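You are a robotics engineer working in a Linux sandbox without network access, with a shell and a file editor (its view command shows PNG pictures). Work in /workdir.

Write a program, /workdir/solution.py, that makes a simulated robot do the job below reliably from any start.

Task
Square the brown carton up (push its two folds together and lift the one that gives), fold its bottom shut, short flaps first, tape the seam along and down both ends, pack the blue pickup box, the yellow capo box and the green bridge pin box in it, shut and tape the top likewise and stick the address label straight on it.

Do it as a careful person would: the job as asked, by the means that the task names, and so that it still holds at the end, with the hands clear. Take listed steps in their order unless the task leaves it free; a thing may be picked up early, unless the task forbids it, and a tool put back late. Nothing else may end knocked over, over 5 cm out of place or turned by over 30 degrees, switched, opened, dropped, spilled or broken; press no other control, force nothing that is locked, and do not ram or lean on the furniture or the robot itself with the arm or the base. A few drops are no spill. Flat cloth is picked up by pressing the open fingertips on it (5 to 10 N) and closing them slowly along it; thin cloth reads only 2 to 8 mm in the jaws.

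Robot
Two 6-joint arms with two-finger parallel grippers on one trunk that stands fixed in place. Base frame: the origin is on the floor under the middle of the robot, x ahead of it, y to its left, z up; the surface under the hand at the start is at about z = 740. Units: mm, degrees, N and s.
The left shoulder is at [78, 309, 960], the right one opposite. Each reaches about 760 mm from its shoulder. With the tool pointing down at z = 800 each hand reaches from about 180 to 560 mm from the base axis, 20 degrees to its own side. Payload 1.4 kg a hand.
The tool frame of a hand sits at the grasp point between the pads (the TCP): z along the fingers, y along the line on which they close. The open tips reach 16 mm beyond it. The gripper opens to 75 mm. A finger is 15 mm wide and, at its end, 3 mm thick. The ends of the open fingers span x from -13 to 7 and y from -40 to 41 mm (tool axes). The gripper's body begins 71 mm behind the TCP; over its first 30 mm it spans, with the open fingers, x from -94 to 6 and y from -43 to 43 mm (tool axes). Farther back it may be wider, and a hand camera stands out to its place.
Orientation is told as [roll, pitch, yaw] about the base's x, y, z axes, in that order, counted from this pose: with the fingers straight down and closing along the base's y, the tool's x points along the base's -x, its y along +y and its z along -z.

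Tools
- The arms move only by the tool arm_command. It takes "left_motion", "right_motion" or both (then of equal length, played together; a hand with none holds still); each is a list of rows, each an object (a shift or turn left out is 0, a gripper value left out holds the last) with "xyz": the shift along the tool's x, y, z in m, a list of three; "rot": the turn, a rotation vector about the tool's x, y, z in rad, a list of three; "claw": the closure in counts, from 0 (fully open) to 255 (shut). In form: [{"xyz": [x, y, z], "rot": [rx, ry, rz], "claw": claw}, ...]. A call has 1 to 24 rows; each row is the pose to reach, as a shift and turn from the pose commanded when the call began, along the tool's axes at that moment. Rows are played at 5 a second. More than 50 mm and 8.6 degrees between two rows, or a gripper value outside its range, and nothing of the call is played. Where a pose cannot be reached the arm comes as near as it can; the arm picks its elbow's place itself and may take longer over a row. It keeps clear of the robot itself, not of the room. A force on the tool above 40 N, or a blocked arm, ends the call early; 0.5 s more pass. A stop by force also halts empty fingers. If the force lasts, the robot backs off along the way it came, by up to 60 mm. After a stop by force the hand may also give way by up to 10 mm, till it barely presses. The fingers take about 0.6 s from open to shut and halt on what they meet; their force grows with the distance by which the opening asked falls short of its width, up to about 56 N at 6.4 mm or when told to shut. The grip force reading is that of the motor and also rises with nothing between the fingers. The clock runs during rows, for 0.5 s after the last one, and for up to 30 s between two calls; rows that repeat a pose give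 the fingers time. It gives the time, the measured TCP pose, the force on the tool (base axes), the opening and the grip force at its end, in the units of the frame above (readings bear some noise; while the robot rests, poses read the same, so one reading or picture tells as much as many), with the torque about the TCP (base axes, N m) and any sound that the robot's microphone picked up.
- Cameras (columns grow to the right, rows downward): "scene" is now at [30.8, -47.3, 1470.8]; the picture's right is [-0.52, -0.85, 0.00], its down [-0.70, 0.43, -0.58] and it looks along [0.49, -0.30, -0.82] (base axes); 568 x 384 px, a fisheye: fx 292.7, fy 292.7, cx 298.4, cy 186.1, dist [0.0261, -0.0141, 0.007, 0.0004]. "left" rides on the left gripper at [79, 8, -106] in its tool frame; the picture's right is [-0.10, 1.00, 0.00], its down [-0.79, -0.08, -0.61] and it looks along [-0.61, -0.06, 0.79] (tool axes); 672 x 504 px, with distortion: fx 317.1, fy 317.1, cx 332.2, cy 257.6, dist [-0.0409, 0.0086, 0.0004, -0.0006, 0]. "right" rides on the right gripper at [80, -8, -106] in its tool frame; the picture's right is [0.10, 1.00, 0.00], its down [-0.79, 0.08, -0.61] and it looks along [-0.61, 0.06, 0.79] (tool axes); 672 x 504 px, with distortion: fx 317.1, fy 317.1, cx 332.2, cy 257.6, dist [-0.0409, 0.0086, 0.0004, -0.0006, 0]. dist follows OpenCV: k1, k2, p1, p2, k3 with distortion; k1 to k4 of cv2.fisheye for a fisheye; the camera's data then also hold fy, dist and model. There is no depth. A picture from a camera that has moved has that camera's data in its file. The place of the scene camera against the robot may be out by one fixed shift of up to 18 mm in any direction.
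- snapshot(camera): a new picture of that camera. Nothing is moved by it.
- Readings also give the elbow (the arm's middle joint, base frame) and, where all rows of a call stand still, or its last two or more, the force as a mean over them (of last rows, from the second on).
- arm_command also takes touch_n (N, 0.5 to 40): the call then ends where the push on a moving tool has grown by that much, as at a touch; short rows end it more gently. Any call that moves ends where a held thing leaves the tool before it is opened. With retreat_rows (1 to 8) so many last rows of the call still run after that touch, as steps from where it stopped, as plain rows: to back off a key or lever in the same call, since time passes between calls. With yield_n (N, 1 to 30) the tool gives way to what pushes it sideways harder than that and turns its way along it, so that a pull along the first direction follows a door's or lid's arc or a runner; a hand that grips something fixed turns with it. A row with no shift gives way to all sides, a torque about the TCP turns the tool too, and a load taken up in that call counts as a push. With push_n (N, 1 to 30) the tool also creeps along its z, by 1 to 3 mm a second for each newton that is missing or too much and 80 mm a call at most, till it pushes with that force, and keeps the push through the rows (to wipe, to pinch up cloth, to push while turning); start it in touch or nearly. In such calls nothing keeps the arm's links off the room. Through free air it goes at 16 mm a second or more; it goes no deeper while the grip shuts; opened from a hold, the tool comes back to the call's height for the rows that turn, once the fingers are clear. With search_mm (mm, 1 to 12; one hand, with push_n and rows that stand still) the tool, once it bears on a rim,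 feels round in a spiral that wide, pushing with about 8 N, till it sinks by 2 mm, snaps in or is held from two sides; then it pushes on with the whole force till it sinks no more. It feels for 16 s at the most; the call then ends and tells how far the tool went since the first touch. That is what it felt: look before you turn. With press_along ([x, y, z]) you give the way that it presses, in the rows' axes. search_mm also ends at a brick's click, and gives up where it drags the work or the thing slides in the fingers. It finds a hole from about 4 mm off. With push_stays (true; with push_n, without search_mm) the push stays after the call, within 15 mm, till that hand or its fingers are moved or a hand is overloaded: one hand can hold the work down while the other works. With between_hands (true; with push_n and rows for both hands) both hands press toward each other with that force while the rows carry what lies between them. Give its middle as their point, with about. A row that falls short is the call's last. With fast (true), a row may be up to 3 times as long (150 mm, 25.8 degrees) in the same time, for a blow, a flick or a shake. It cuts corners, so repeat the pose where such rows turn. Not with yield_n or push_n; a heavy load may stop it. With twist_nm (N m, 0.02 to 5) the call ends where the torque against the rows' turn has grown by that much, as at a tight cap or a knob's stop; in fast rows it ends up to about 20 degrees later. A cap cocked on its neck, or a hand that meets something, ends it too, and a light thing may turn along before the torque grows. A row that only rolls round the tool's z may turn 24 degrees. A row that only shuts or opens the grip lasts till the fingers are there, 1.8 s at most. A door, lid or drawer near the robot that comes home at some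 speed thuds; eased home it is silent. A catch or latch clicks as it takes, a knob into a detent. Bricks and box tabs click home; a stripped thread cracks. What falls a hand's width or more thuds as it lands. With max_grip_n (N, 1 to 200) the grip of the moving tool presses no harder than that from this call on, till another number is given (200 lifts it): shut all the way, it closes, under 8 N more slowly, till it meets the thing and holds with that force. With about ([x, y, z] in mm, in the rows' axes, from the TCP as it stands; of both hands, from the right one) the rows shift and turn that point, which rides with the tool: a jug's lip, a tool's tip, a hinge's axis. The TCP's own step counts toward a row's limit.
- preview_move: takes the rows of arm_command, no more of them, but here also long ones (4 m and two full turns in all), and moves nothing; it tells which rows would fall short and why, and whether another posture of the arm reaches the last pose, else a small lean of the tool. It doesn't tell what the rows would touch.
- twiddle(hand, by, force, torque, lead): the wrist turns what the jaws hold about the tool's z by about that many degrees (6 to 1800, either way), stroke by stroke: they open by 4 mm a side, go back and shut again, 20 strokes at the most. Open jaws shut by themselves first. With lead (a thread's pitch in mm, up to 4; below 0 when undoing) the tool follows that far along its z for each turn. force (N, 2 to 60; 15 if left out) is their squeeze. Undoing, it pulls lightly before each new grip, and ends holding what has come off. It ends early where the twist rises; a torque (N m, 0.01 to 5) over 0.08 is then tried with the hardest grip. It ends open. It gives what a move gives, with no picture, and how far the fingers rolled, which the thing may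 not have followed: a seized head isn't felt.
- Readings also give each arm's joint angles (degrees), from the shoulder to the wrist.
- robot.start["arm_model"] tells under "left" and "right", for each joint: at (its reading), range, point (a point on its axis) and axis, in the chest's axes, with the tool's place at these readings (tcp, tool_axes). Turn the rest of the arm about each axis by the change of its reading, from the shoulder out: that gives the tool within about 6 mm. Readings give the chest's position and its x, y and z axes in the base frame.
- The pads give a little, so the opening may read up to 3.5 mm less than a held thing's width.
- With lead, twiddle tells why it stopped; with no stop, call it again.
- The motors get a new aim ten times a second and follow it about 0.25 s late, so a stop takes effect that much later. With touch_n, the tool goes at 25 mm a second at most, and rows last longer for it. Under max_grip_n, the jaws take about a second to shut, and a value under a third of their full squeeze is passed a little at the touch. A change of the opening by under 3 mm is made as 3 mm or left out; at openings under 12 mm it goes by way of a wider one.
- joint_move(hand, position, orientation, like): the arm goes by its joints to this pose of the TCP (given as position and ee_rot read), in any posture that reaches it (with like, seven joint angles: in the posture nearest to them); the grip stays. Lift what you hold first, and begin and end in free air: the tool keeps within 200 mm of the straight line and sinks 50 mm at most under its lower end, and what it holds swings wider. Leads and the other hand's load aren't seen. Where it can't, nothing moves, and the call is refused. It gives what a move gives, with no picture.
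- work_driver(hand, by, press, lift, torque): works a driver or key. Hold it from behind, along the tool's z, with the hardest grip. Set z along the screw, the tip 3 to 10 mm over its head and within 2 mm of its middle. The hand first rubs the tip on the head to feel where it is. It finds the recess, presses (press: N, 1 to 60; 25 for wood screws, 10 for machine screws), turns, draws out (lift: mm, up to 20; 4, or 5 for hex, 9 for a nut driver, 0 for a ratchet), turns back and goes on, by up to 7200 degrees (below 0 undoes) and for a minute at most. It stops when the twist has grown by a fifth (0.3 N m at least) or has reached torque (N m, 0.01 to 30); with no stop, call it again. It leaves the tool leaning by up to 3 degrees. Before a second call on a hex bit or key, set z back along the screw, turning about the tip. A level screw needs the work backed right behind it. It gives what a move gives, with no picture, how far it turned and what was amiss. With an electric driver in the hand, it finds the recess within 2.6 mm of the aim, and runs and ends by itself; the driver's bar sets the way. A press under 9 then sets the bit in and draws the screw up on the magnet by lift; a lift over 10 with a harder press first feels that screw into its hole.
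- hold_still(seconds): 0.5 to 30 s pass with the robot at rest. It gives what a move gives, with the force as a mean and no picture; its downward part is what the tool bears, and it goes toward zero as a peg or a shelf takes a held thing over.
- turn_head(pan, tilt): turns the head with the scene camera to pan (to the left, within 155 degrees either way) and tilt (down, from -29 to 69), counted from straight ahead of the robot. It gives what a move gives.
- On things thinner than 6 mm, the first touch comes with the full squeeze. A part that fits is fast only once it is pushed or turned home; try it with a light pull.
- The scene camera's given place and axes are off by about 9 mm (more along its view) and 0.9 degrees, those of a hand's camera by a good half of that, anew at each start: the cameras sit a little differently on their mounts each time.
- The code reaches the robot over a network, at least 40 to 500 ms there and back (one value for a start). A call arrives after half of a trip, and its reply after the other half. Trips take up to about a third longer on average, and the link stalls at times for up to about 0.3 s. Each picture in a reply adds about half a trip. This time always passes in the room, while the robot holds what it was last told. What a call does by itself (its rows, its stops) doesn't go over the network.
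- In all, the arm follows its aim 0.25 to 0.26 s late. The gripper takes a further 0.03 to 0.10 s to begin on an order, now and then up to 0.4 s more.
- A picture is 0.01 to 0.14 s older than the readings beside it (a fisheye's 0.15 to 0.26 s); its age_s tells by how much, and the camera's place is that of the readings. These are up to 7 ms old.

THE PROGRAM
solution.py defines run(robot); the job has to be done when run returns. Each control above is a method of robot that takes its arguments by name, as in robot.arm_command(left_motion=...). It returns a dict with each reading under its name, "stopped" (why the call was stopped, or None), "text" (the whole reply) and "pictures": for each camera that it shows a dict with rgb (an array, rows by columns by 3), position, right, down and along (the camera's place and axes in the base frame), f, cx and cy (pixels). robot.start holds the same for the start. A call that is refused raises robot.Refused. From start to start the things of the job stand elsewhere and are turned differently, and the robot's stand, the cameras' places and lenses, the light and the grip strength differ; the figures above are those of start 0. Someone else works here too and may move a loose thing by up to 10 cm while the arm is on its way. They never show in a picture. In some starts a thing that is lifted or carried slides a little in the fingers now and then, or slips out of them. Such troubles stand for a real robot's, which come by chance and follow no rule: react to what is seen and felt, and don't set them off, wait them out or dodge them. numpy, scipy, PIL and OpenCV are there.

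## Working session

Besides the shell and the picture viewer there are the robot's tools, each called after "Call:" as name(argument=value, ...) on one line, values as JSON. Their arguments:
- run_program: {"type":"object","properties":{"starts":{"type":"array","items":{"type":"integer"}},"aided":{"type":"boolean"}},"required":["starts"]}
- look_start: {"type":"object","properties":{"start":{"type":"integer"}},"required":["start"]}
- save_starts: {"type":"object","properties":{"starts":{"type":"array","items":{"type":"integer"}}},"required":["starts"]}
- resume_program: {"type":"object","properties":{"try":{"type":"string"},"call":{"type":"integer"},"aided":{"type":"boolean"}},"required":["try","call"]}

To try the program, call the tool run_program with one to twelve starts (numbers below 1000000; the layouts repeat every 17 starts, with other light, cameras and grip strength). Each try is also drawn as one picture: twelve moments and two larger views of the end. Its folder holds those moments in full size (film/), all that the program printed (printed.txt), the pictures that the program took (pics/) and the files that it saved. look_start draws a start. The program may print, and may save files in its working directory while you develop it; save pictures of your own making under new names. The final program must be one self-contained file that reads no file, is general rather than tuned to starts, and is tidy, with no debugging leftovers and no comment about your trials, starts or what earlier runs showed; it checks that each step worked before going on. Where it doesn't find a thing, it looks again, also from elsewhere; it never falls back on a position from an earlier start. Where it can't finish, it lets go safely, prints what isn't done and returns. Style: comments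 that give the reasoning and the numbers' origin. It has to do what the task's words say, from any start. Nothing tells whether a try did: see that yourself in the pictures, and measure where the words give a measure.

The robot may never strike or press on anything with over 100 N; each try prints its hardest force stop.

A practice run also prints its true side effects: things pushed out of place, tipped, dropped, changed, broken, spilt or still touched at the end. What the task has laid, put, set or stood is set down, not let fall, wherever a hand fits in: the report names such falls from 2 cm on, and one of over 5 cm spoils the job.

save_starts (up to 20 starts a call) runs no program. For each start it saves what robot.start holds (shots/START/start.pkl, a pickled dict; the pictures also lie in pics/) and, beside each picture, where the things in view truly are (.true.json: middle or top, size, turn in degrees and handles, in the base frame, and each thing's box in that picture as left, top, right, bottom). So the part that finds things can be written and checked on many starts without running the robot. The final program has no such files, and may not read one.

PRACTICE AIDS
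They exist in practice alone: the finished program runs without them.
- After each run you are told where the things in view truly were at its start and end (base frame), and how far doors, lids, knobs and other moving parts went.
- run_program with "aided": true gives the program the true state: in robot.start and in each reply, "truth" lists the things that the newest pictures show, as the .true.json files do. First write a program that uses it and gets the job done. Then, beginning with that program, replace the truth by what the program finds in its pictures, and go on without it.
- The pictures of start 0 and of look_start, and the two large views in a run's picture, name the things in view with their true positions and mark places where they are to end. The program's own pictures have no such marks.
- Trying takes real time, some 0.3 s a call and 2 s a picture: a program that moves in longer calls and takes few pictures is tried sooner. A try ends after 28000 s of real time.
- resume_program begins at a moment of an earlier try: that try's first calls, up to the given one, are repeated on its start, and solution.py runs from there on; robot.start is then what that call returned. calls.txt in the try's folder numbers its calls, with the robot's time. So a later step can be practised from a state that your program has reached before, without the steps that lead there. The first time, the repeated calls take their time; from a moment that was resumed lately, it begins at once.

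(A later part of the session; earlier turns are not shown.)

```bash
cd /workdir && cat src/a_core.py src/b_view.py
```

```text
import functools
import itertools
import pickle  #dev

import cv2
import numpy as np
from scipy.optimize import least_squares
from scipy.spatial.distance import cdist
from scipy.spatial.transform import Rotation

X, Y, Z = np.eye(3)
NONE = np.zeros(3)
TABLE = 740.0


class Trouble(Exception):
    """A step did not come off, and going on would do harm."""


class Unreachable(Trouble):
    """No posture of the arm can do a step from where the things are."""


# ---------------------------------------------------------------- geometry

def unit(v):
    return np.asarray(v, float) / np.linalg.norm(v)


def cosd(a):
    return np.cos(np.radians(a))


def sind(a):
    return np.sin(np.radians(a))


def atan2d(y, x):
    return np.degrees(np.arctan2(y, x))


def wrap(a, period=360):
    return (a + period / 2) % period - period / 2


def rot_x(a):
    c, s = cosd(a), sind(a)
    return np.array([[1, 0, 0], [0, c, -s], [0, s, c]])


def rot_y(a):
    c, s = cosd(a), sind(a)
    return np.array([[c, 0, s], [0, 1, 0], [-s, 0, c]])


def rot_z(a):
    c, s = cosd(a), sind(a)
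    return np.array([[c, -s, 0], [s, c, 0], [0, 0, 1]])


def turn(vector):
    """The rotation about a vector by its length in degrees."""
    return cv2.Rodrigues(np.radians(np.asarray(vector, float)))[0]


def turn_of(R):
    return np.degrees(Rotation.from_matrix(R).as_rotvec())


def rpy(roll, pitch, yaw):
    """Tool axes for the robot's roll, pitch and yaw (all 0: fingers down)."""
    return rot_z(yaw) @ rot_y(pitch) @ rot_x(roll) @ np.diag([-1.0, 1.0, -1.0])


def axes(z, x):
    """Axes with this z, and with x as near the given one as can be."""
    z = unit(z)
    x = unit(x - z * (z @ x))
    return np.column_stack([x, np.cross(z, x), z])


def cross_matrix(v):
    return np.cross(np.eye(3), v[..., None, :])


# -------------------------------------------------------------------- arms

# Lengths in mm, from robot.start["arm_model"] and matched to the pose readings.
UPPER_ARM, FOREARM, WRIST_LINK = 264.0, np.array([245.0, 0, 60]), 74.0
WRIST_TO_TCP = np.array([44.0, 0, 166.3])           # in tool axes
TOOL_IN_WRIST = np.array([[0, 0, 1.0], [0, 1, 0], [-1, 0, 0]])
JOINT_LOW = np.array([-148, -88, 2, -88, 2, -118.0])
JOINT_HIGH = np.array([173, 118, 175, 88, 178, 118.0])
JOINT_LOW[2] = 20       # the elbow is straight at 14 degrees, and near there the arm is hard to steer
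# The joints are springs (N m/rad: torque read over lag) with dry friction, which leaves
# each of them short of its aim by this many degrees.
JOINT_SPRING = np.array([80, 80, 80, 10, 10, 10.0])
JOINT_STICK = np.array([0.2, 0.62, 0.56, 0.42, 0.48, 0.36])
MOST_LEAD = 110.0   # an arm that stays about 120 mm short of its command counts as blocked
TIP = 16.0          # the fingertips reach so far beyond the TCP
OPEN = 75.0


class Pose:
    """A place of the tool, with what it is to exert there: a force (N) and a moment (N m)."""

    def __init__(self, p, R, force=NONE, moment=NONE):
        self.p, self.R = np.array(p, float), R
        self.force, self.moment = np.array(force, float), np.array(moment, float)

    def shifted(self, by):
        return Pose(self.p + by, self.R, self.force, self.moment)

    def pushing(self, force, at=None):
        """The same place with one more force, which acts at the given point."""
        lever = NONE if at is None else (at - self.p) / 1000
        return Pose(self.p, self.R, self.force + force, self.moment + np.cross(lever, force))

    def toward(self, other, t):
        R = self.R @ turn(t * turn_of(self.R.T @ other.R))
        return Pose(self.p + t * (other.p - self.p), R, self.force + t * (other.force - self.force),
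                    self.moment + t * (other.moment - self.moment))

    def apart(self, other):
        return np.linalg.norm(other.p - self.p), np.linalg.norm(turn_of(self.R.T @ other.R))


def tip_at(point, R):
    return Pose(point - TIP * R[:, 2], R)


class Arm:
    """One arm: its geometry, its errors as calibrated, and what it was last told."""

    def __init__(self, name):
        self.name, self.side = name, 1 if name == "right" else -1
        self.base = np.array([60.0, -300 * self.side, 960])
        self.offset, self.shift = np.zeros(6), np.zeros(3)      # true = read + these
        self.camera = None                  # the hand camera's place and axes in the tool frame
        self.q = self.width = None          # joints and opening as read
        self.told = None                    # the commanded pose, from which the rows count
        self.goal = None                    # where the tool is meant to be, truly
        self.heading, self.trim = np.zeros(6), np.zeros(6)
        self.load = None                    # balls (x, y, z, radius) round what the hand carries
        self.weight, self.weight_at = 0.0, NONE     # its weight (N), and where that acts, in the tool frame

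    def chain(self, q):
        """Points on the six joint axes, the axes, and the tool's pose, for ideal joints."""
        R = rot_z(self.side * q[0])
        points, along = [self.base, self.base + 20 * R[:, 0]], [self.side * Z, R[:, 1]]
        for angle, link in ((q[1], UPPER_ARM * Z), (q[2] - 90, FOREARM), (q[3], WRIST_LINK * X)):
            R = R @ rot_y(angle)
            points.append(points[-1] + R @ link)
            along.append(R[:, 1])
        along[-1] = -self.side * R[:, 2]
        R = R @ rot_z(-self.side * (q[4] - 90))
        points.append(points[-1])
        along.append(self.side * R[:, 0])
        R = R @ rot_x(self.side * q[5]) @ TOOL_IN_WRIST
        return np.array(points), np.array(along), Pose(points[-1] + R @ WRIST_TO_TCP, R)

    def solve(self, p, R):
        """Ideal joints for a pose, elbow up; far outside the limits where it is out of reach."""
        wrist = p - R @ WRIST_TO_TCP - self.base
        yaw = atan2d(wrist[1], wrist[0])
        M = rot_z(-yaw) @ R @ TOOL_IN_WRIST.T
        swing, dip = np.degrees(np.arcsin(np.clip(M[1, 0], -1, 1))), atan2d(-M[2, 0], M[0, 0])
        M = rot_z(-swing) @ rot_y(-dip) @ M
        out = np.hypot(wrist[0], wrist[1]) - 20 - WRIST_LINK * cosd(dip)
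        up = wrist[2] + WRIST_LINK * sind(dip)
        span = np.hypot(out, up)
        cosine = (UPPER_ARM ** 2 + span ** 2 - FOREARM @ FOREARM) / (2 * UPPER_ARM * span)
        if abs(cosine) > 1:
            return JOINT_HIGH + 30 + 100 * (abs(cosine) - 1)
        shoulder = 90 - atan2d(up, out) - np.degrees(np.arccos(cosine))
        forearm = atan2d(FOREARM[2], FOREARM[0]) - atan2d(up - UPPER_ARM * cosd(shoulder),
                                                          out - UPPER_ARM * sind(shoulder))
        return np.array([self.side * yaw, shoulder, forearm - shoulder + 90, dip - forearm,
                         90 - self.side * swing, self.side * atan2d(M[2, 1], M[1, 1])])

    def pose_at(self, q):
        """The tool's true pose where the joints read q."""
        return self.chain(q + self.offset)[2].shifted(self.shift)

    def joints_for(self, pose):
        """What the joints read when the tool is truly at this pose."""
        return self.solve(pose.p - self.shift, pose.R) - self.offset

    @property
    def pose(self):
        return self.pose_at(self.q)

    def jacobian(self, q):
        points, along, tool = self.chain(q)
        return np.hstack([np.cross(along, (tool.p - points) / 1000), along]).T

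    def wind_up(self, pose, q):
        """How far the joints must be told beyond q for their springs to bear the load and exert the pose's push."""
        if self.weight:
            pose = pose.pushing(self.weight * Z, pose.p + pose.R @ self.weight_at)
        if not (pose.force.any() or pose.moment.any()):
            return np.zeros(6)
        jacobian = self.jacobian(q)
        wound = jacobian.T @ np.r_[pose.force, pose.moment] / JOINT_SPRING
        return np.degrees(wound) * min(1, MOST_LEAD / (1e-9 + 1000 * np.linalg.norm(jacobian[:3] @ wound)))

    def force_at(self, point):
        """The force that the tool exerts at a point, from how far the joints lag behind their command."""
        idle = self.wind_up(self.pose, self.q)
        lag = self.solve(self.told.p, self.told.R) - self.q - JOINT_STICK * self.heading - self.trim - idle
        per_newton = np.column_stack([self.wind_up(self.pose.pushing(axis, point), self.q) - idle for axis in np.eye(3)])
        return np.linalg.lstsq(per_newton / JOINT_STICK[:, None], lag / JOINT_STICK, rcond=None)[0]

    def room(self, pose):
        """Degrees left to the nearest joint limit, at the pose and at the command for it."""
        q = self.joints_for(pose)
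        both = np.array([q, q + self.wind_up(pose, q)])
        return min((both - JOINT_LOW).min(), (JOINT_HIGH - both).min())

    def command_for(self, pose):
        """The pose to command so that the tool comes to this one, with its load and friction."""
        q = self.joints_for(pose)
        step = q - self.joints_for(self.goal)
        self.heading = np.clip(self.heading + step / 0.15, -1, 1)
        self.goal = pose
        q = q + self.wind_up(pose, q) + JOINT_STICK * self.heading + self.trim
        return self.chain(np.clip(q, JOINT_LOW + 0.3, JOINT_HIGH - 0.3))[2]

    def line(self, poses, speed, spin=35.0):
        """Rows from the present goal straight through the poses, at so many mm and degrees a second."""
        rows, last = [], self.goal
        for pose in poses:
            mm, degrees = last.apart(pose)
            newtons = np.linalg.norm(pose.force - last.force)
            n = int(np.ceil(max(5 * mm / speed, 5 * degrees / spin, newtons / 2.5, 1e-6)))
            rows += [last.toward(pose, (i + 1) / n) for i in range(n)]
            last = pose
        return rows

    def swing(self, first, last, step=38.0, angle=7.0):
        """Rows from one pose to another with all joints turning evenly."""
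        a, b = self.joints_for(first), self.joints_for(last)
        probe = [self.pose_at(a + (b - a) * t) for t in np.linspace(0, 1, 9)]
        gaps = np.array([p.apart(q) for p, q in zip(probe, probe[1:])]).max(0)
        n = int(np.ceil(8 * max(gaps[0] / step, gaps[1] / angle, 1e-6)))
        rows = []
        for t in np.arange(1, n + 1) / n:
            at, load = self.pose_at(a + (b - a) * t), first.toward(last, t)
            rows.append(Pose(at.p, at.R, load.force, load.moment))
        return rows


def claw(width):
    return int(np.clip(round(255 * (1 - width / OPEN)), 0, 255))


class Body:
    """The robot, moved in true poses."""

    def __init__(self, robot):
        self.robot = robot
        self.left, self.right = self.arms = Arm("left"), Arm("right")
        self.head = (NONE, np.eye(3))       # the scene camera's error, in its own axes
        self.greys = {}                     # each camera's colour cast and brightness
        self.take(robot.start)
        self.start_afresh()

    def take(self, reply):
        self.reply = reply
        for arm in self.arms:
            read = Pose(reply[arm.name + "_position"], rpy(*reply[arm.name + "_ee_rot"]))
            arm.q, arm.width = arm.solve(read.p, read.R), reply[arm.name + "_grip_width"]

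    def start_afresh(self):
        """At the start and after any stop, both arms count their rows from where they are read."""
        for arm in self.arms:
            arm.told, arm.goal = arm.chain(arm.q)[2], arm.pose
            arm.heading = np.zeros(6)

    def play(self, paths, widths=None, **options):
        """Plays a list of poses for each arm, together. Tells whether they ran to their end."""
        count = max(len(path) for path in paths.values())
        for arm, path in paths.items():
            if min(arm.room(pose) for pose in path) < -2:
                DEV.note('dry', 'unreachable', [(i, len(path), p.p, arm.joints_for(p).round()) for i, p in enumerate(path) if arm.room(p) < -2][::3])  #dev
                raise Trouble(f"the {arm.name} arm cannot reach")
        last, rows = {arm: arm.told for arm in paths}, []
        for i in range(count):
            row = {arm: arm.command_for(path[min(i, len(path) - 1)]) for arm, path in paths.items()}
            gaps = np.array([last[arm].apart(row[arm]) for arm in paths]).max(0)
            n = int(max(gaps[0] / 48, gaps[1] / 8.3)) + 1       # a row may be 50 mm and 8.6 degrees
            rows += [{arm: last[arm].toward(row[arm], (k + 1) / n) for arm in paths} for k in range(n)]
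            last = row
        for first in range(0, len(rows), 24):
            motions = {}
            for arm in paths:
                poses, old = [row[arm] for row in rows[first:first + 24]], arm.told
                grip = {"claw": claw(widths[arm])} if widths and arm in widths else {}
                motions[arm.name + "_motion"] = [
                    {"xyz": (old.R.T @ (pose.p - old.p) / 1000).tolist(),
                     "rot": np.radians(turn_of(old.R.T @ pose.R)).tolist(), **grip} for pose in poses]
                arm.told = poses[-1]
            self.take(self.robot.arm_command(**motions, **options))
            DEV.moved(self, paths)  #dev
            if self.reply["stopped"] or "out of reach" in self.reply["text"]:
                self.start_afresh()
                return False
        return True

    def move(self, goals, speed=150.0, spin=35.0, widths=None, **options):
        """Moves arms in straight lines, each to a pose or through a list of them."""
        paths = {arm: arm.line(goal if isinstance(goal, list) else [goal], speed, spin)
                 for arm, goal in goals.items()}
        return self.play(paths, widths, **options)

    def settle(self, *arms, within=1.2):
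        """Takes out what the joints still lack of their goals; for tools that touch nothing."""
        for attempt in range(5):
            off = [arm for arm in arms if max(np.array(arm.pose.apart(arm.goal)) * [1, 2]) > within]
            if not off:
                break
            for arm in off if attempt else ():      # the first time, they may only be late
                error = arm.joints_for(arm.goal) - arm.q
                worth = abs(error) > 0.08
                # A joint that overshot has to cross its whole friction band first.
                arm.trim += worth * error * np.where(error * arm.heading > 0, 1.0, 0.4)
                arm.heading = np.where(worth, np.sign(error), arm.heading)
            self.play({arm: [arm.goal] * 2 for arm in off})

    def grip(self, widths, **options):
        self.play({arm: [arm.goal] * 4 for arm in widths}, widths, **options)

    def look(self, camera):
        picture = self.robot.snapshot(camera=camera)
        DEV.looked(self, camera, picture)  #dev
        return View(picture["pictures"][camera], self, camera)


# ----------------------------------------------------------------- cameras

def finger_points(width, side):
    """Corners of one finger in the tool frame: a wedge from its thin end to its root."""
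    return np.array([[x, side * (width / 2 + y), z]
                     for z, xs, ys in ((TIP, (-8, 7), (0, 3)), (-62, (-80, 7), (0, 33)))
< truncated lines 345-356 >
..., 3, 4))}
SHADES = {"white": ((-0.9, 0.25), (0, 1)), "dark": ((-0.8, -0.3), (1, 0))}     # by the log of the brightness


def sample(image, pixels):
    """The picture's values at any array of pixels; 0 outside of it."""
    flat = np.asarray(pixels, np.float32).reshape(-1, 2)
    padded = np.vstack([flat, np.zeros((-len(flat) % 256 + 256, 2), np.float32)]).reshape(-1, 256, 2)
    values = cv2.remap(image, padded, None, cv2.INTER_LINEAR).reshape(-1, *image.shape[2:])
    return values[:len(flat)].reshape(*np.shape(pixels)[:-1], *image.shape[2:])


def stacked(blocks):
    return [np.array([getattr(block, key) for block in blocks]) for key in ("p", "R", "half")]


def reach_into(eye, points, blocks):
    """How far beyond each point the ray from the eye first meets a block (mm; infinite if never)."""
    p, R, half = stacked(blocks)
    way = points.reshape(-1, 3) - eye
    far = np.linalg.norm(way, axis=1)
    step = 1 / ((way / far[:, None]) @ R + 1e-12)
    middle, wide = ((p - eye)[:, None] @ R) * step, half[:, None] * abs(step)
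    enter, leave = (middle - wide).max(2), (middle + wide).min(2)
    return (np.where((enter < leave) & (enter > 0), enter, np.inf).min(0) - far).reshape(points.shape[:-1])


class View:
    """A picture with the true place of its camera."""

    def __init__(self, picture, body, camera):
        self.rgb, self.name, self.body = picture["rgb"], camera, body
        self.K = np.array([[picture["f"], 0, picture["cx"]], [0, picture["fy"], picture["cy"]], [0, 0, 1]])
        self.dist, self.fisheye = np.array(picture["dist"], float), picture["model"] == "fisheye"
        u, _, v = np.linalg.svd(np.column_stack([picture["right"], picture["down"], picture["along"]]))
        self.given = Pose(picture["position"], u @ v)
        self.arm = {"left": body.left, "right": body.right}.get(camera)
        self.postures = [(arm, arm.q, arm.width) for arm in body.arms]
        self.paints = {}
        if self.arm:
            self.q = self.arm.q
            if self.arm.camera is None:
                tool = self.arm.chain(self.q)[2]
                self.arm.camera = (tool.R.T @ (self.given.p - tool.p), tool.R.T @ self.given.R)
        self.place()

    def place(self, play=np.zeros(6)):
        """Works out the camera's pose from the calibration; play is this picture's own error."""
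        if self.arm:
            carrier, (p, R) = self.arm.pose_at(self.q + play), self.arm.camera
        else:
            carrier, (p, R) = Pose(self.given.p + 3 * play[:3], self.given.R @ turn(play[3:] / 4)), self.body.head
        self.p, self.R = carrier.p + carrier.R @ p, carrier.R @ R

    def rays(self, pixels):
        """Unit directions of pixels, in the camera's axes."""
        undistort = cv2.fisheye.undistortPoints if self.fisheye else cv2.undistortPoints
        flat = undistort(np.array(pixels, float).reshape(-1, 1, 2), self.K, self.dist)[:, 0]
        rays = np.column_stack([flat, np.ones(len(flat))])
        return rays / np.linalg.norm(rays, axis=1, keepdims=True)

    def lens(self, v):
        """Pixels of points given in the camera's axes."""
        k = self.dist
        if self.fisheye:
            r = np.hypot(v[..., 0], v[..., 1]) + 1e-9
            a = np.arctan2(r, v[..., 2])
            s = a * (1 + k[0] * a ** 2 + k[1] * a ** 4 + k[2] * a ** 6 + k[3] * a ** 8) / r
            x, y = v[..., 0] * s, v[..., 1] * s
        else:
            depth = np.maximum(v[..., 2], 0.3 * np.linalg.norm(v, axis=-1))
            a, b = v[..., 0] / depth, v[..., 1] / depth
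            r = a * a + b * b
            s = 1 + k[0] * r + k[1] * r ** 2 + k[4] * r ** 3
            x = a * s + 2 * k[2] * a * b + k[3] * (r + 2 * a * a)
            y = b * s + k[2] * (r + 2 * b * b) + 2 * k[3] * a * b
        return np.stack([self.K[0, 0] * x + self.K[0, 2], self.K[1, 1] * y + self.K[1, 2]], -1)

    def pixels(self, points):
        return self.lens((points - self.p) @ self.R)

    def clear(self):
        """Mask of the pixels that the robot's arms leave free."""
        mask = np.full(self.rgb.shape[:2], 255, np.uint8)
        for arm, q, width in self.postures:
            tool, joints = arm.pose_at(q), arm.chain(q + arm.offset)[0] + arm.shift
            parts = [tool.p + part @ tool.R.T for part in (PALM, finger_points(width, 1), finger_points(width, -1))]
            if arm is not self.arm:
                limbs = [(*joints[k:k + 2], 42) for k in range(4)] + [
                    (tool.p + tool.R @ [-44, 0, -100], joints[4], 42), (tool.p + tool.R @ [84, 0, -116], joints[4], 26),
                    (joints[4], joints[4] - 75 * arm.side * arm.chain(q + arm.offset)[1][4], 40)]
                parts += [np.vstack([a + (b - a) * t + radius * BALL for t in ends]) for a, b, radius in limbs
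                          for ends in ((0, 0.5), (0.5, 1))]
            for part in parts:
                v = (part - self.p) @ self.R
                if (v[:, 2] > 0.3 * np.linalg.norm(v, axis=1)).any():
                    cv2.fillConvexPoly(mask, cv2.convexHull(self.lens(v).astype(np.int32)), 0)
        return cv2.erode(mask, np.ones((15, 15) if self.arm else (5, 5), np.uint8))

    def sees(self, points, blocks=()):
        """Which of the points are in the picture, and hidden neither by the robot nor by the blocks."""
        v = (points - self.p) @ self.R
        pixels = self.lens(v)
        free = (sample(self.clear, pixels) == 255) & (v[..., 2] > 0.45 * np.linalg.norm(v, axis=-1))
        return free & (reach_into(self.p, points, [DECK, *blocks]) > -1.5)

    def colours(self):
        """Hue (degrees), saturation and lightness of each pixel, against the room's grey."""
        logs = np.log(cv2.GaussianBlur(self.rgb.astype(np.float32), (0, 0), 0.8) + 4)
        tint = logs[..., ::2] - logs[..., 1:2]
        usable = (self.clear > 0) & (self.rgb[..., 1] > 40) & (self.rgb.max(2) < 250)
        some, levels, grey = tint[usable][::7], logs[..., 1][usable][::7], self.body.greys.get(self.name)
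        if grey is None:
            grey = np.zeros(2)
            for within in (0.3, 0.15, 0.1):
                near = np.linalg.norm(some - grey, axis=1) < within
                grey = np.median(some[near], 0)
            grey = self.body.greys[self.name] = np.r_[grey, np.median(levels[near])].astype(np.float32)
        red, blue = cv2.split(tint - grey[:2])
        return np.degrees(np.arctan2(blue, red)), np.hypot(red, blue), logs[..., 1] - grey[2]

    def paint(self, name):
        """How well, from 0 to 1, each pixel has this colour."""
        if name not in self.paints:
            hue, saturation, lightness = self.colours
            if name in PAINTS:
                middle, wide, strengths = PAINTS[name]
                fits = np.exp(-(wrap(hue - middle) / wide) ** 4) * np.interp(saturation, strengths, (0, 1, 1, 0))
            else:
                fits = np.interp(lightness, *SHADES[name]) * np.interp(saturation, (0.12, 0.25), (1, 0))
            self.paints[name] = fits.astype(np.float32)
        return self.paints[name]


# ------------------------------------------------------------- calibration
# The hands are up to 6 degrees and 2 cm from where they are read. Nearly all of that is fixed for
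# a start: a zero error in each joint, a shift of each arm, and the seats of the cameras. These are
# the values that make the same spots of the room agree in pictures from many postures.

def common_spots(views):
    """Spots seen in three or more pictures: each sighting's picture, spot and ray."""
    sift, found = cv2.SIFT_create(2500, contrastThreshold=0.015, enable_precise_upscale=True), []
    for view in views:
        keys, marks = sift.detectAndCompute(cv2.cvtColor(view.rgb, cv2.COLOR_RGB2GRAY), view.clear)
        pixels = np.round([key.pt for key in keys], 2)
        found.append((pixels, view.rays(pixels), np.sqrt(marks / marks.sum(1, keepdims=True))))
    parent = {}

    def root(a):
        while parent.setdefault(a, a) != a:
            a = parent[a]
        return a

    for i, j in itertools.combinations(range(len(views)), 2):
        (pix_a, ray_a, mark_a), (pix_b, ray_b, mark_b) = found[i], found[j]
        if not (views[i].arm or views[j].arm):
            continue
        alike = mark_a @ mark_b.T
        a, b = np.arange(len(alike)), alike.argmax(1)
        best, mutual = alike[a, b], alike.argmax(0)[b] == a
        alike[a, b] = 0
        normal = np.cross(ray_a @ views[i].R.T, views[j].p - views[i].p)
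        miss = abs((normal * (ray_b[b] @ views[j].R.T)).sum(1)) / np.linalg.norm(normal, axis=1)
        # Lowe's ratio of 0.8, and rays that meet within what the uncalibrated arms allow.
        keep = mutual & (1 - best < 0.64 * (1 - alike.max(1))) & (miss < 0.25)
        a, b = a[keep], b[keep]
        if len(a) < 15:
            continue
        agree = cv2.findEssentialMat(ray_a[a, :2] / ray_a[a, 2:], ray_b[b, :2] / ray_b[b, 2:], np.eye(3),
                                     cv2.RANSAC, 0.995, 1.2 / 317, maxIters=300)[1]
        if agree is not None and agree.sum() >= 15:
            for m, n in zip(a[agree[:, 0] > 0], b[agree[:, 0] > 0]):
                parent[root((i, *pix_a[m]))] = root((j, *pix_b[n]))
    groups = {}
    for sighting in parent:
        groups.setdefault(root(sighting), []).append(sighting)
    groups = [g for g in groups.values() if len({s[0] for s in g}) == len(g) >= 3]
    if len(groups) < 100:
        raise Trouble("the cameras see too little to calibrate the arms")
    picture = np.array([s[0] for g in groups for s in g])
    spot = np.array([k for k, g in enumerate(groups) for _ in g])
    rays = np.array([views[s[0]].rays(s[1:])[0] for g in groups for s in g])
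    return picture, spot, rays


def calibrate(body, views):
    """Bundle adjustment of the arms' and cameras' errors. Returns the spots and their miss in pixels."""
    picture, spot, rays = common_spots(views)
    n, m = len(views), spot.max() + 1
    seats = [arm.camera for arm in body.arms]
    # Expected sizes: joint zeros, arm shift, camera seat (mm, degrees); scene camera; play per picture.
    spread = np.r_[[.4, .4, .4, 3, 3, 3, 10, 10, 10, 3, 3, 3, .35, .35, .35] * 2,
                   [9, 9, 9, .6, .6, .6], [.1, .1, .1, .2, .2, .2] * n]

    def cameras(x):
        for arm, (p, R), e in zip(body.arms, seats, x[:30].reshape(2, 15)):
            arm.offset, arm.shift, arm.camera = e[:6], e[6:9], (p + e[9:12], R @ turn(e[12:]))
        body.head = (x[30:33], turn(x[33:36]))
        for view, play in zip(views, x[36:].reshape(n, 6)):
            view.place(play)
        return np.array([view.p for view in views]), np.array([view.R for view in views])

    def total(index, size, values):
        out = np.zeros((size,) + values.shape[1:])
        np.add.at(out, index, values)
        return out

    x = np.zeros(len(spread))
    P, R = cameras(x)
    across = np.stack([np.cross(rays, Y), np.cross(rays, np.cross(rays, Y))], 1)
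    across *= 317 / np.linalg.norm(across, axis=2, keepdims=True)       # a miss then counts in pixels
    way = np.einsum("nij,nj->ni", R[picture], rays)
    guess = P[picture] + way * np.clip((TABLE + 40 - P[picture, 2]) / np.minimum(way[:, 2], -.1), 100, 900)[:, None]
    off_ray = 1.01 * np.eye(3) - way[:, :, None] * way[:, None]
    spots = np.linalg.solve(total(spot, m, off_ray), total(spot, m, off_ray @ guess[..., None]))[..., 0]
    for scale in (30, 20, 10, 5, 3, 2, 1, 1, .7, .7, .7, .7):           # ever less is forgiven
        chain = np.zeros((n, 6, len(x)))
        for k in range(42):     # the pictures' own errors don't interact, so six trials serve them all
            step = np.zeros(len(x))
            step[k if k < 36 else slice(k, None, 6)] = 1e-2
            P2, R2 = cameras(x + step)
            rate = np.hstack([P2 - P, np.radians(turn_of(R2 @ R.transpose(0, 2, 1)))]) / 1e-2
            chain[np.arange(n), :, k if k < 36 else k + 6 * np.arange(n)] = rate
        chain = chain.reshape(6 * n, -1)
        v = spots[spot] - P[picture]
        far = np.linalg.norm(v, axis=1)[:, None, None]
        world = across @ R[picture].transpose(0, 2, 1)
        miss = world @ v[..., None] / far
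        by_spot = (world - miss * v[:, None] / far) / far
        by_camera = np.concatenate([-by_spot, by_spot @ cross_matrix(v)], 2)
        weight = 2 / (scale ** 2 + (miss ** 2).sum(1, keepdims=True))
        spot_t, camera_t = (weight * by_spot).transpose(0, 2, 1), (weight * by_camera).transpose(0, 2, 1)
        inverse = np.linalg.inv(total(spot, m, spot_t @ by_spot) + 1e-5 * np.eye(3))
        pull = total(spot, m, spot_t @ miss)
        link = np.zeros((n, 6, m, 3))
        link[picture, :, spot] = camera_t @ by_spot
        linked = np.einsum("cpi,pij->cpj", link.reshape(6 * n, m, 3), inverse).reshape(6 * n, -1)
        link = link.reshape(6 * n, -1)
        normal = -linked @ link.T           # the spots are eliminated (Schur complement)
        for i, block in enumerate(total(picture, n, camera_t @ by_camera)):
            normal[6 * i:6 * i + 6, 6 * i:6 * i + 6] += block
        slope = total(picture, n, camera_t @ miss).ravel() - linked @ pull.ravel()
        step = -np.linalg.solve(chain.T @ normal @ chain + np.diag(spread ** -2), chain.T @ slope + x / spread ** 2)
        x = x + step
        spots = spots - (inverse @ (pull + (link.T @ chain @ step).reshape(m, 3, 1)))[..., 0]
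        P, R = cameras(x)
    DEV.note('calib', x[:36].round(2).tolist(), 'play', x[36:].reshape(n, 6).std(0).round(2), m, np.bincount(picture))  #dev
    return spots, np.median(np.linalg.norm(miss, axis=1))


def aimed(eye, target, roll, arm):
    """The pose at which a hand camera at the eye has the target just clear of the fingertips."""
    R = axes(np.subtract(target, eye), -Z) @ rot_z(roll) @ rot_y(20)
    return Pose(eye - R @ [80, -8 * arm.side, -106], R)


# Eye, target and roll of the pictures for the calibration: all at least 20 cm above the table, toward
# the printed things on it, with the wrists turned every way.
SURVEY = {
    "left": [((230, 330, 1090), (560, 200, 740), 45), ((200, 200, 1000), (600, 60, 760), -10),
             ((250, 250, 1130), (560, 0, 760), -60), ((300, 200, 1060), (520, -150, 760), -20),
             ((300, 100, 1080), (440, 100, 740), -35), ((230, 30, 1080), (560, 20, 740), 25),
             ((260, 100, 1110), (540, -120, 760), 40), ((200, 30, 1020), (620, -120, 780), 75),
             ((220, 120, 980), (640, -100, 800), 10)],
    "right": [((230, -480, 1080), (560, -400, 740), -45), ((200, -330, 1000), (600, -220, 780), 10),
              ((240, -380, 1100), (560, -180, 760), 55), ((300, -280, 1060), (520, 60, 760), 20),
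              ((290, -100, 1080), (460, 60, 740), 35), ((220, -80, 1060), (560, -140, 760), -25),
              ((260, -180, 1110), (540, 20, 760), -40), ((200, -100, 1020), (620, -60, 780), -75),
              ((220, -200, 980), (640, -80, 800), -10)]}
```

```bash
cd /workdir && sed -n 1,24p src/b_view.py && cat src/c_plan.py src/c_sight.py
```

```text
# ----------------------------------------------------------------- cameras

def finger_points(width, side):
    """Corners of one finger in the tool frame: a wedge from its thin end to its root."""
    return np.array([[x, side * (width / 2 + y), z]
                     for z, xs, ys in ((TIP, (-8, 7), (0, 3)), (-62, (-80, 7), (0, 33)))
                     for x in xs for y in ys])


PALM = np.array(list(itertools.product((-94, 10), (-48, 48), (-95, -62))), float)
BALL = np.array([unit(v) for v in itertools.product((-1, 0, 1), repeat=3) if any(v)])

# Hue, its tolerance, and the saturations at which a colour sets in, is full, and fades again. They are
# measured in the plane of log(red / green) and log(blue / green); sheen bleaches, and shade deepens them.
PAINTS = {"card": (-55, 17, (0.12, 0.24, 1.1, 1.5)), "tape": (-57, 17, (0.5, 0.62, 3, 4)),
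          "red": (-8, 22, (0.25, 0.45, 3, 4)), "yellow": (-80, 14, (0.4, 0.6, 3, 4)),
          "green": (-146, 28, (0.12, 0.25, 3, 4)), "blue": (124, 14, (0.1, 0.22, 3, 4)),
          "blue mat": (146, 11, (0.1, 0.22, 3, 4))}
SHADES = {"white": ((-0.9, 0.25), (0, 1)), "dark": ((-0.8, -0.3), (1, 0))}     # by the log of the brightness


def sample(image, pixels):


# ------------------------------------------------------ keeping clear of things

class Block:
    """A box-shaped piece of the room."""

    def __init__(self, centre, R, size):
        self.p, self.R, self.half = np.array(centre, float), R, np.array(size, float) / 2

    def at(self, x=0.0, y=0.0, z=0.0):
        return self.p + self.R @ [x, y, z]


ROOM = [Block([600, 0, TABLE - 200], np.eye(3), [2000, 3000, 400]),     # the table's plane
        Block([20, 0, 790], np.eye(3), [254, 760, 204]),                # the deck that bears the arms
        Block([0, 0, 1000], np.eye(3), [90, 150, 1000])]                # the head's mast
DECK = ROOM[1]


def hand_shape(width):
    """Balls (x, y, z, radius) in the tool frame that stand for the fingers, palm, motor and camera."""
    balls = []
    for side in (1, -1):
        end, root = finger_points(width, side).reshape(2, 4, 3)
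        for t in (0, 0.15, 0.33, 0.55, 0.78, 1):
            corners = end + t * (root - end)
            balls += [[*p, 0] for p in corners]
            if t > 0.3:
                balls += [[*(corners[0] + corners[2]) / 2, 0], [*(corners[1] + corners[3]) / 2, 0]]
    balls += [[x, y, -82, 14] for x in (-82, -44, -6) for y in (-33, 0, 33)]
    balls += [[-44, 0, z, 34] for z in (-115, -140)] + [[5, 0, -140, 10], [30, 0, -132, 10], [55, 0, -124, 10], [84, 0, -116, 20]]
    return np.array(balls, float)


class Shape:
    """An arm with its hand at one opening and what it carries (balls in the tool frame)."""

    def __init__(self, arm, width, load=None):
        self.arm, self.balls = arm, hand_shape(width)
        # The fingertips may touch; farther back, more room is wanted, up to 12 mm.
        self.want = np.clip(0.2 * (TIP - self.balls[:, 2]) - 3, -3, 12)
        if load is not None:
            self.balls, self.want = np.vstack([self.balls, load]), np.r_[self.want, np.zeros(len(load))]

    def spheres(self, pose, as_told=False):
        """Middles, radii and wanted room of the balls of the hand, its load, the wrist and the forearm."""
        q = self.arm.joints_for(pose)
        if as_told:
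            q = q + self.arm.wind_up(pose, q)
            pose = self.arm.pose_at(q)
        joints, along, _ = self.arm.chain(q + self.arm.offset)
        elbow, wrist, swivel = joints[2:5] + self.arm.shift
        back = -self.arm.side * along[4]        # the side on which the swivel's motor stands out
        reach = unit(wrist - elbow)
        tube = turn(np.degrees(np.arctan2(FOREARM[2], FOREARM[0])) * along[3]) @ reach
        limb = [[*swivel, 36], [*swivel + 45 * back, 36], [*swivel + 72 * back, 38], [*wrist, 40],
                [*(wrist + swivel) / 2 + 25 * back, 36], [*elbow, 44]]
        limb += [[*wrist - mm * tube, 35] for mm in (45, 90, 135, 180, 225)]
        limb = np.array(limb)
        return (np.vstack([pose.p + self.balls[:, :3] @ pose.R.T, limb[:, :3]]), np.r_[self.balls[:, 3], limb[:, 3]],
                np.r_[self.want, [5] * len(limb)])


class Obstacles:
    """Blocks to keep clear of, and the other arm: its shape, followed by one or more poses."""

    def __init__(self, blocks, other=None):
        self.p, self.R, self.half = stacked(ROOM + list(blocks))
        self.other = other and {told: [np.concatenate(part) for part in zip(*(other[0].spheres(pose, told) for pose in other[1:]))]
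                                for told in (False, True)}

    def gaps(self, points, which=slice(None)):
        """How far each point is from each block (the table comes first); below 0 within."""
        out = abs((points - self.p[which, None]) @ self.R[which]) - self.half[which, None]
        return np.linalg.norm(np.maximum(out, 0), axis=2) + np.minimum(out.max(2), 0)

    def spare(self, shape, pose):
        """Millimetres of room beyond what is wanted, where it is least."""
        points, radii, want = shape.spheres(pose)
        gap = self.gaps(points).min(0)
        # The robot itself keeps its commanded poses off its deck...
        told = shape.spheres(pose, True)[0] if pose.force.any() or shape.arm.weight else points
        gap = np.minimum(gap, self.gaps(told, slice(1, 2))[0] + want - 10)
        if self.other:
            middles, sizes, _ = self.other[False]
            gap = np.minimum(gap, (cdist(points, middles) - sizes).min(1) - 6)
            # ...and the commanded wrists and forearms (the big balls) about 4 cm from the other arm.
            middles, sizes, _ = self.other[True]
            between = cdist(told, middles) - sizes - 40 + want[:, None]
            gap = np.minimum(gap, np.where(np.maximum(radii[:, None], sizes) > 34, between, np.inf).min(1))
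        return (gap - radii - want).min()


def ease(shape, stations, at_least=-np.inf):
    """How well an arm does at (pose, obstacles) stations: below 0 it can't, and 1 is ample."""
    worst = 1.0
    for pose, obstacles in stations:
        worst = min(worst, shape.arm.room(pose) / 12)
        if worst > at_least:
            # Since the fingertips touch, 3 mm to spare is the most that a working pose can have.
            worst = min(worst, obstacles.spare(shape, pose) / 6 + 0.6)
        if worst <= at_least:
            break
    return worst


def best_of(options, what, least=-0.5):
    """Of (cost, shape, stations, answer) options, the answer whose ease less its cost is greatest."""
    score, best, its_ease = -np.inf, None, -np.inf
    for cost, shape, stations, answer in sorted(options, key=lambda option: option[0]):
        if 1 - cost <= score:
            break
        found = ease(shape, stations, score + cost)
        if found - cost > score:
            score, best, its_ease = found - cost, answer, found
            DEV.best = shape, stations, answer  #dev
    DEV.chose(what, its_ease, score)  #dev
    if its_ease < least:
        raise Unreachable(f"no way to {what}")
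    return best


def route(shape, obstacles, first, last):
    """Rows for a free way between two poses: the shortest clear one over up to two stops."""
    arm, chance = shape.arm, np.random.default_rng(0)
    a, b = arm.joints_for(first), arm.joints_for(last)
    ends = [min(obstacles.spare(shape, pose), 14) - 1 for pose in (first, last)]

    def stop(end, t, wide):
        """A posture near one end, or on the way, and higher up."""
        pose = arm.pose_at(a + t * (b - a)) if end is None else end
        lift = chance.uniform(0, 1.5) * Z - chance.uniform(0, 1) * pose.R[:, 2] + chance.normal(0, 0.3, 3)
        q = arm.joints_for(pose.shifted(wide * lift))
        if (q > JOINT_HIGH + 25).all():
            q = arm.joints_for(pose) + chance.normal(0, 12, 6) - [0, 15, 0, 15, 0, 0]
        return np.clip(q + chance.normal(0, wide / 25, 6), JOINT_LOW + 8, JOINT_HIGH - 8)

    ways = [[a, b]]
    for wide in np.repeat([50, 90, 140, 200], 25):
        ways += [[a, stop(None, chance.uniform(0.2, 0.8), wide), b], [a, stop(first, 0, wide), stop(last, 1, wide), b]]
    ways.sort(key=lambda way: np.linalg.norm(np.diff(way, axis=0) * [2, 2, 2, 1, 1, 0.5], axis=1).sum())
    best = (-np.inf, None)
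    for way in ways:
        poses = [first] + [Pose(at.p, at.R, last.force, last.moment) for at in map(arm.pose_at, way[1:-1])] + [last]
        rows, worst = [row for p, q in zip(poses, poses[1:]) for row in arm.swing(p, q)], 0.0
        for row in rows[len(rows) // 2:] + rows[:len(rows) // 2]:
            # Near its ends a way can't have more room than they have.
            want = min(14, *(end + (0.15 - min(end, 0) / 60) * np.linalg.norm(row.p - pose.p)
                             for end, pose in zip(ends, (first, last))))
            worst = min(worst, obstacles.spare(shape, row) - want)
            if worst <= best[0]:
                break
        if worst > best[0]:
            best = (worst, rows)
        if worst == 0:
            break
    DEV.note('route', arm.name, round(best[0], 1), len(best[1]), np.round(ends), [round(obstacles.spare(shape, r)) for r in best[1]] if min(ends) < -6 else '')  #dev
    if best[0] < -22:
        raise Trouble(f"no free way for the {arm.name} arm")
    return best[1]


# ------------------------------------------------------- fitting models to pictures

class Disc(Block):
    """A round face; what it hides is taken to be a square within it."""
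    ROUND = 1.5     # its radius over half of that square's side

    def __init__(self, centre, R, radius):
        super().__init__(centre, R, [2 * radius / self.ROUND] * 2 + [0.2])


def contour(block, eye, step):
    """Points of a block's outline as seen from the eye (in its half sizes), and the line's direction there."""
    if isinstance(block, Disc):
        angles = np.linspace(0, 360, int(10 * block.half[0] / step) + 4)[1:]
        return (block.ROUND * np.column_stack([cosd(angles), sind(angles), 0 * angles]),
                np.column_stack([-sind(angles), cosd(angles), 0 * angles]))
    eye, points, ways = (eye - block.p) @ block.R, [np.zeros((0, 3))], [np.zeros((0, 3))]
    for i, j, k in ((0, 1, 2), (1, 2, 0), (2, 0, 1)):
        n = int(2 * block.half[i] / step)
        for a, b in itertools.product((-1, 1), repeat=2) if n else ():
            if (a * eye[j] > block.half[j]) != (b * eye[k] > block.half[k]):     # just one of its faces shows
                line = np.zeros((n, 3))
                line[:, i], line[:, j], line[:, k] = (2 * np.arange(n) + 1) / n - 1, a, b
                points.append(line)
                ways.append(np.eye(3)[[i] * n])
    return np.vstack(points), np.vstack(ways)


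class Outline:
    """The points on the edges of some blocks that a view shows; rim marks those against the background."""

    def __init__(self, view, blocks, others, step, only=None):
        chosen = range(len(blocks)) if only is None else [only]
        found = [contour(blocks[k], view.p, step) for k in chosen]
        self.view, self.block = view, np.repeat(chosen, [len(local) for local, _ in found])
        self.local, way = (np.vstack(part) for part in zip(*found))
        points = self.points(blocks)
        keep = view.sees(points, [*blocks, *others])
        self.block, self.local, way, points = self.block[keep], self.local[keep], way[keep], points[keep]
        p, R, _ = (part[self.block] for part in stacked(blocks))
        out = np.cross(np.einsum("nij,nj->ni", R, way), points - view.p)
        out *= (np.sign((out * (points - p)).sum(1)) / np.linalg.norm(out, axis=1))[:, None]
        self.rim = np.isinf(reach_into(view.p, points + 2.5 * out, blocks))
        self.pixels = view.pixels(points)
        along = view.pixels(points + np.einsum("nij,nj->ni", R, way)) - self.pixels
        normal = along[:, ::-1] * [1, -1] / np.linalg.norm(along, axis=1, keepdims=True)
        self.normal = normal * np.sign((normal * (view.pixels(points + out) - self.pixels)).sum(1, keepdims=True))

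    def points(self, blocks):
        p, R, half = (part[self.block] for part in stacked(blocks))
        return p + np.einsum("nij,nj->ni", R, half * self.local)

    def shifts(self, blocks):
        """By how many pixels the edges move outward if the blocks are placed so."""
        return ((self.view.pixels(self.points(blocks)) - self.pixels) * self.normal).sum(1)

    def edges(self, paints, reach, most=5):
        """The likeliest edges across each point: how far out they are (pixels), and their merit (0 to 1)."""
        across = np.arange(-reach - 4, reach + 5)
        line = self.pixels[:, None] + across[:, None] * self.normal[:, None]
        colour = sum(sample(self.view.rgb.astype(np.float32), line + k * self.normal[:, None, ::-1] * [1, -1])
                     for k in (-1.5, 0, 1.5)) / 3
        slope = np.linalg.norm(colour[:, 2:] - colour[:, :-2], axis=2) / 2
        slope, before, after = slope[:, 3:-3], slope[:, 2:-4], slope[:, 4:-2]
        level = colour.mean(2)
        contrast = (slope / (10 + (level[:, 2:-6] + level[:, 6:-2]) / 2)) ** 2
        paint = np.choose(self.block[:, None] % len(paints), [sample(self.view.paint(name), line) for name in paints])
        inside, outside = np.maximum(paint[:, :-8], paint[:, 2:-6]), np.minimum(paint[:, 6:-2], paint[:, 8:])
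        fits = np.where(self.rim[:, None], 0.2 * inside + 0.8 * np.maximum(inside - outside, 0), 0.5 * inside) + 0.05
        # Grain and the flutes' stripes make slopes of 2 % a pixel; a true edge has 5 % or more.
        merit = (slope >= before) * (slope > after) * fits * contrast / (contrast + 0.05 ** 2)
        merit *= sample(self.view.clear, line[:, 4:-4]) == 255
        where = across[4:-4] + (after - before) / (2 * np.maximum(2 * slope - before - after, 1e-6))
        best = np.argsort(-merit, axis=1)[:, :most]
        return np.take_along_axis(np.clip(where, -reach, reach), best, 1), np.take_along_axis(merit, best, 1)


STRAY = 0.04    # the merit of "no edge here": weaker edges count for little


def fit(model, x, spread, views, paints, others=(), step=9.0):
    """The parameters at which a model's blocks agree best with the edges in the views.

    spread is how far they may be from x. Also returns the share of its rim that is then seen, from 0 to 1.
    """
    x, spread, n = np.array(x, float), np.array(spread, float), len(x)
    first, chance = x, np.random.default_rng(0)
    for share, starts in ((1, 24), (0.25, 6), (0.05, 1)):
        blocks = model(x)
        outlines = [o for o in (Outline(view, blocks, others, step) for view in views) if len(o.block) > 3]
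        if not outlines:
            return x, 0.0
        trials = [model(x + 0.01 * change) for change in np.diag(spread)]
        rates, found = [], []
        for k, outline in enumerate(outlines):
            # Each picture may be out by a shift of its own: a hand's camera by 0.15 degrees and 0.7 mm.
            far = np.linalg.norm(outline.points(blocks) - outline.view.p, axis=1, keepdims=True)
            rate = np.zeros((len(outline.block), n + 2 * len(outlines)))
            rate[:, :n] = np.column_stack([outline.shifts(trial) for trial in trials]) / 0.01
            rate[:, n + 2 * k:n + 2 * k + 2] = outline.normal * (np.hypot(0.8, 220 / far) if outline.view.arm else 0.5)
            rates.append(rate)
            wide = np.percentile(np.linalg.norm(rate[:, :n], axis=1), 80)
            found.append(outline.edges(paints, int(min(4 + 2 * share * wide, 60))))
        rate, (where, merit) = np.vstack(rates), (np.vstack(part) for part in zip(*found))
        prior = np.r_[(first - x) / spread, np.zeros(2 * len(outlines))]
        moves = np.zeros((starts, len(prior)))
        moves[1:, :n] = chance.normal(0, 0.9 * share, (starts - 1, n))
        loose = share * np.linalg.norm(rate[:, :n], axis=1)
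        for part in (0.5, 0.35, 0.25, 0.17, 0.12, 0.08, 0.05, 0.03, 0.01, 0, 0):   # expectation maximisation, ever stricter
            blur = (part * loose) ** 2 + 0.8 ** 2
            miss = where - (moves @ rate.T)[..., None]
            belief = merit * np.exp(-miss ** 2 / (2 * blur[:, None]))
            total = STRAY + belief.sum(2)
            weight = 0.2 / (blur * total)       # neighbouring points err alike, so five count as one
            normal = (rate.T * (weight * belief.sum(2))[:, None]) @ rate + np.eye(len(prior))
            moves = np.linalg.solve(normal, ((weight * (belief * where).sum(2)) @ rate + prior)[..., None])[..., 0]
        best = np.argmax(0.2 * np.log(total).sum(1) - ((moves - prior) ** 2).sum(1) / 2)
        x = x + spread * moves[best, :n]
    rim = np.concatenate([outline.rim for outline in outlines])
    DEV.fitted = outlines, moves[best, n:].reshape(-1, 2), total[best] > 0.2, np.sqrt(np.diag(np.linalg.inv(normal[best])))[:n] * spread  #dev
    return x, (total[best][rim] > 0.2).sum() / (rim.sum() + 4)


def from_above(views, paint, height, low, high, others=(), step=5.0):
    """A map of a colour on a level plane, as the mean of the views; and the places of its cells."""
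    cells = np.stack(np.meshgrid(*map(np.arange, low, high, (step, step)), [height], indexing="ij"), -1)[:, :, 0]
    seen = [view.sees(cells, others) for view in views]
    found = sum(sees * sample(view.paint(paint), view.pixels(cells)) for view, sees in zip(views, seen))
    return (found / np.maximum(sum(seen), 1)).astype(np.float32), cells


def candidates(views, paint, blocks, low, high, yaws, others=(), most=4, step=5.0):
    """Places (x, y, yaw) at which a colour fills the ground plan of some blocks, and ends round it."""
    reach = int(max(np.linalg.norm(block.p[:2]) + np.linalg.norm(block.half[:2]) for block in blocks) / step) + 6
    plan, cells = from_above(views, paint, blocks[0].p[2], np.subtract(low, step * reach), np.add(high, step * reach), others, step)
    grid, scores = np.stack(np.mgrid[-reach:reach + 1, -reach:reach + 1, :1], -1)[:, :, 0] * step, []
    for yaw in yaws:
        inside = np.any([(abs((grid @ rot_z(yaw) - block.p * [1, 1, 0]) @ block.R) <= block.half).all(2) for block in blocks], 0)
        ring = cv2.dilate(inside.astype(np.uint8), np.ones((9, 9), np.uint8)) - inside
        scores.append(cv2.matchTemplate(plan, (inside / inside.sum() - ring / ring.sum()).astype(np.float32), cv2.TM_CCORR))
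    scores, places = np.array(scores), []
    for _ in range(most):
        k, i, j = np.unravel_index(scores.argmax(), scores.shape)
        if scores[k, i, j] > 0.12:
            places.append([*cells[i + reach, j + reach, :2], yaws[k]])
        scores[max(k - 1, 0):k + 2, max(i - 4, 0):i + 5, max(j - 4, 0):j + 5] = -1
    return places


def best_fit(model, starts, spread, views, paints, others=(), step=9.0, ample=0.8):
    """The best of the fits from several starts, which are tried until one is ample."""
    best = (None, 0.0)
    for start in starts:
        best = max(best, fit(model, start, spread, views, paints, others, step), key=lambda found: found[1])
        if best[1] > ample:
            break
    return best
```

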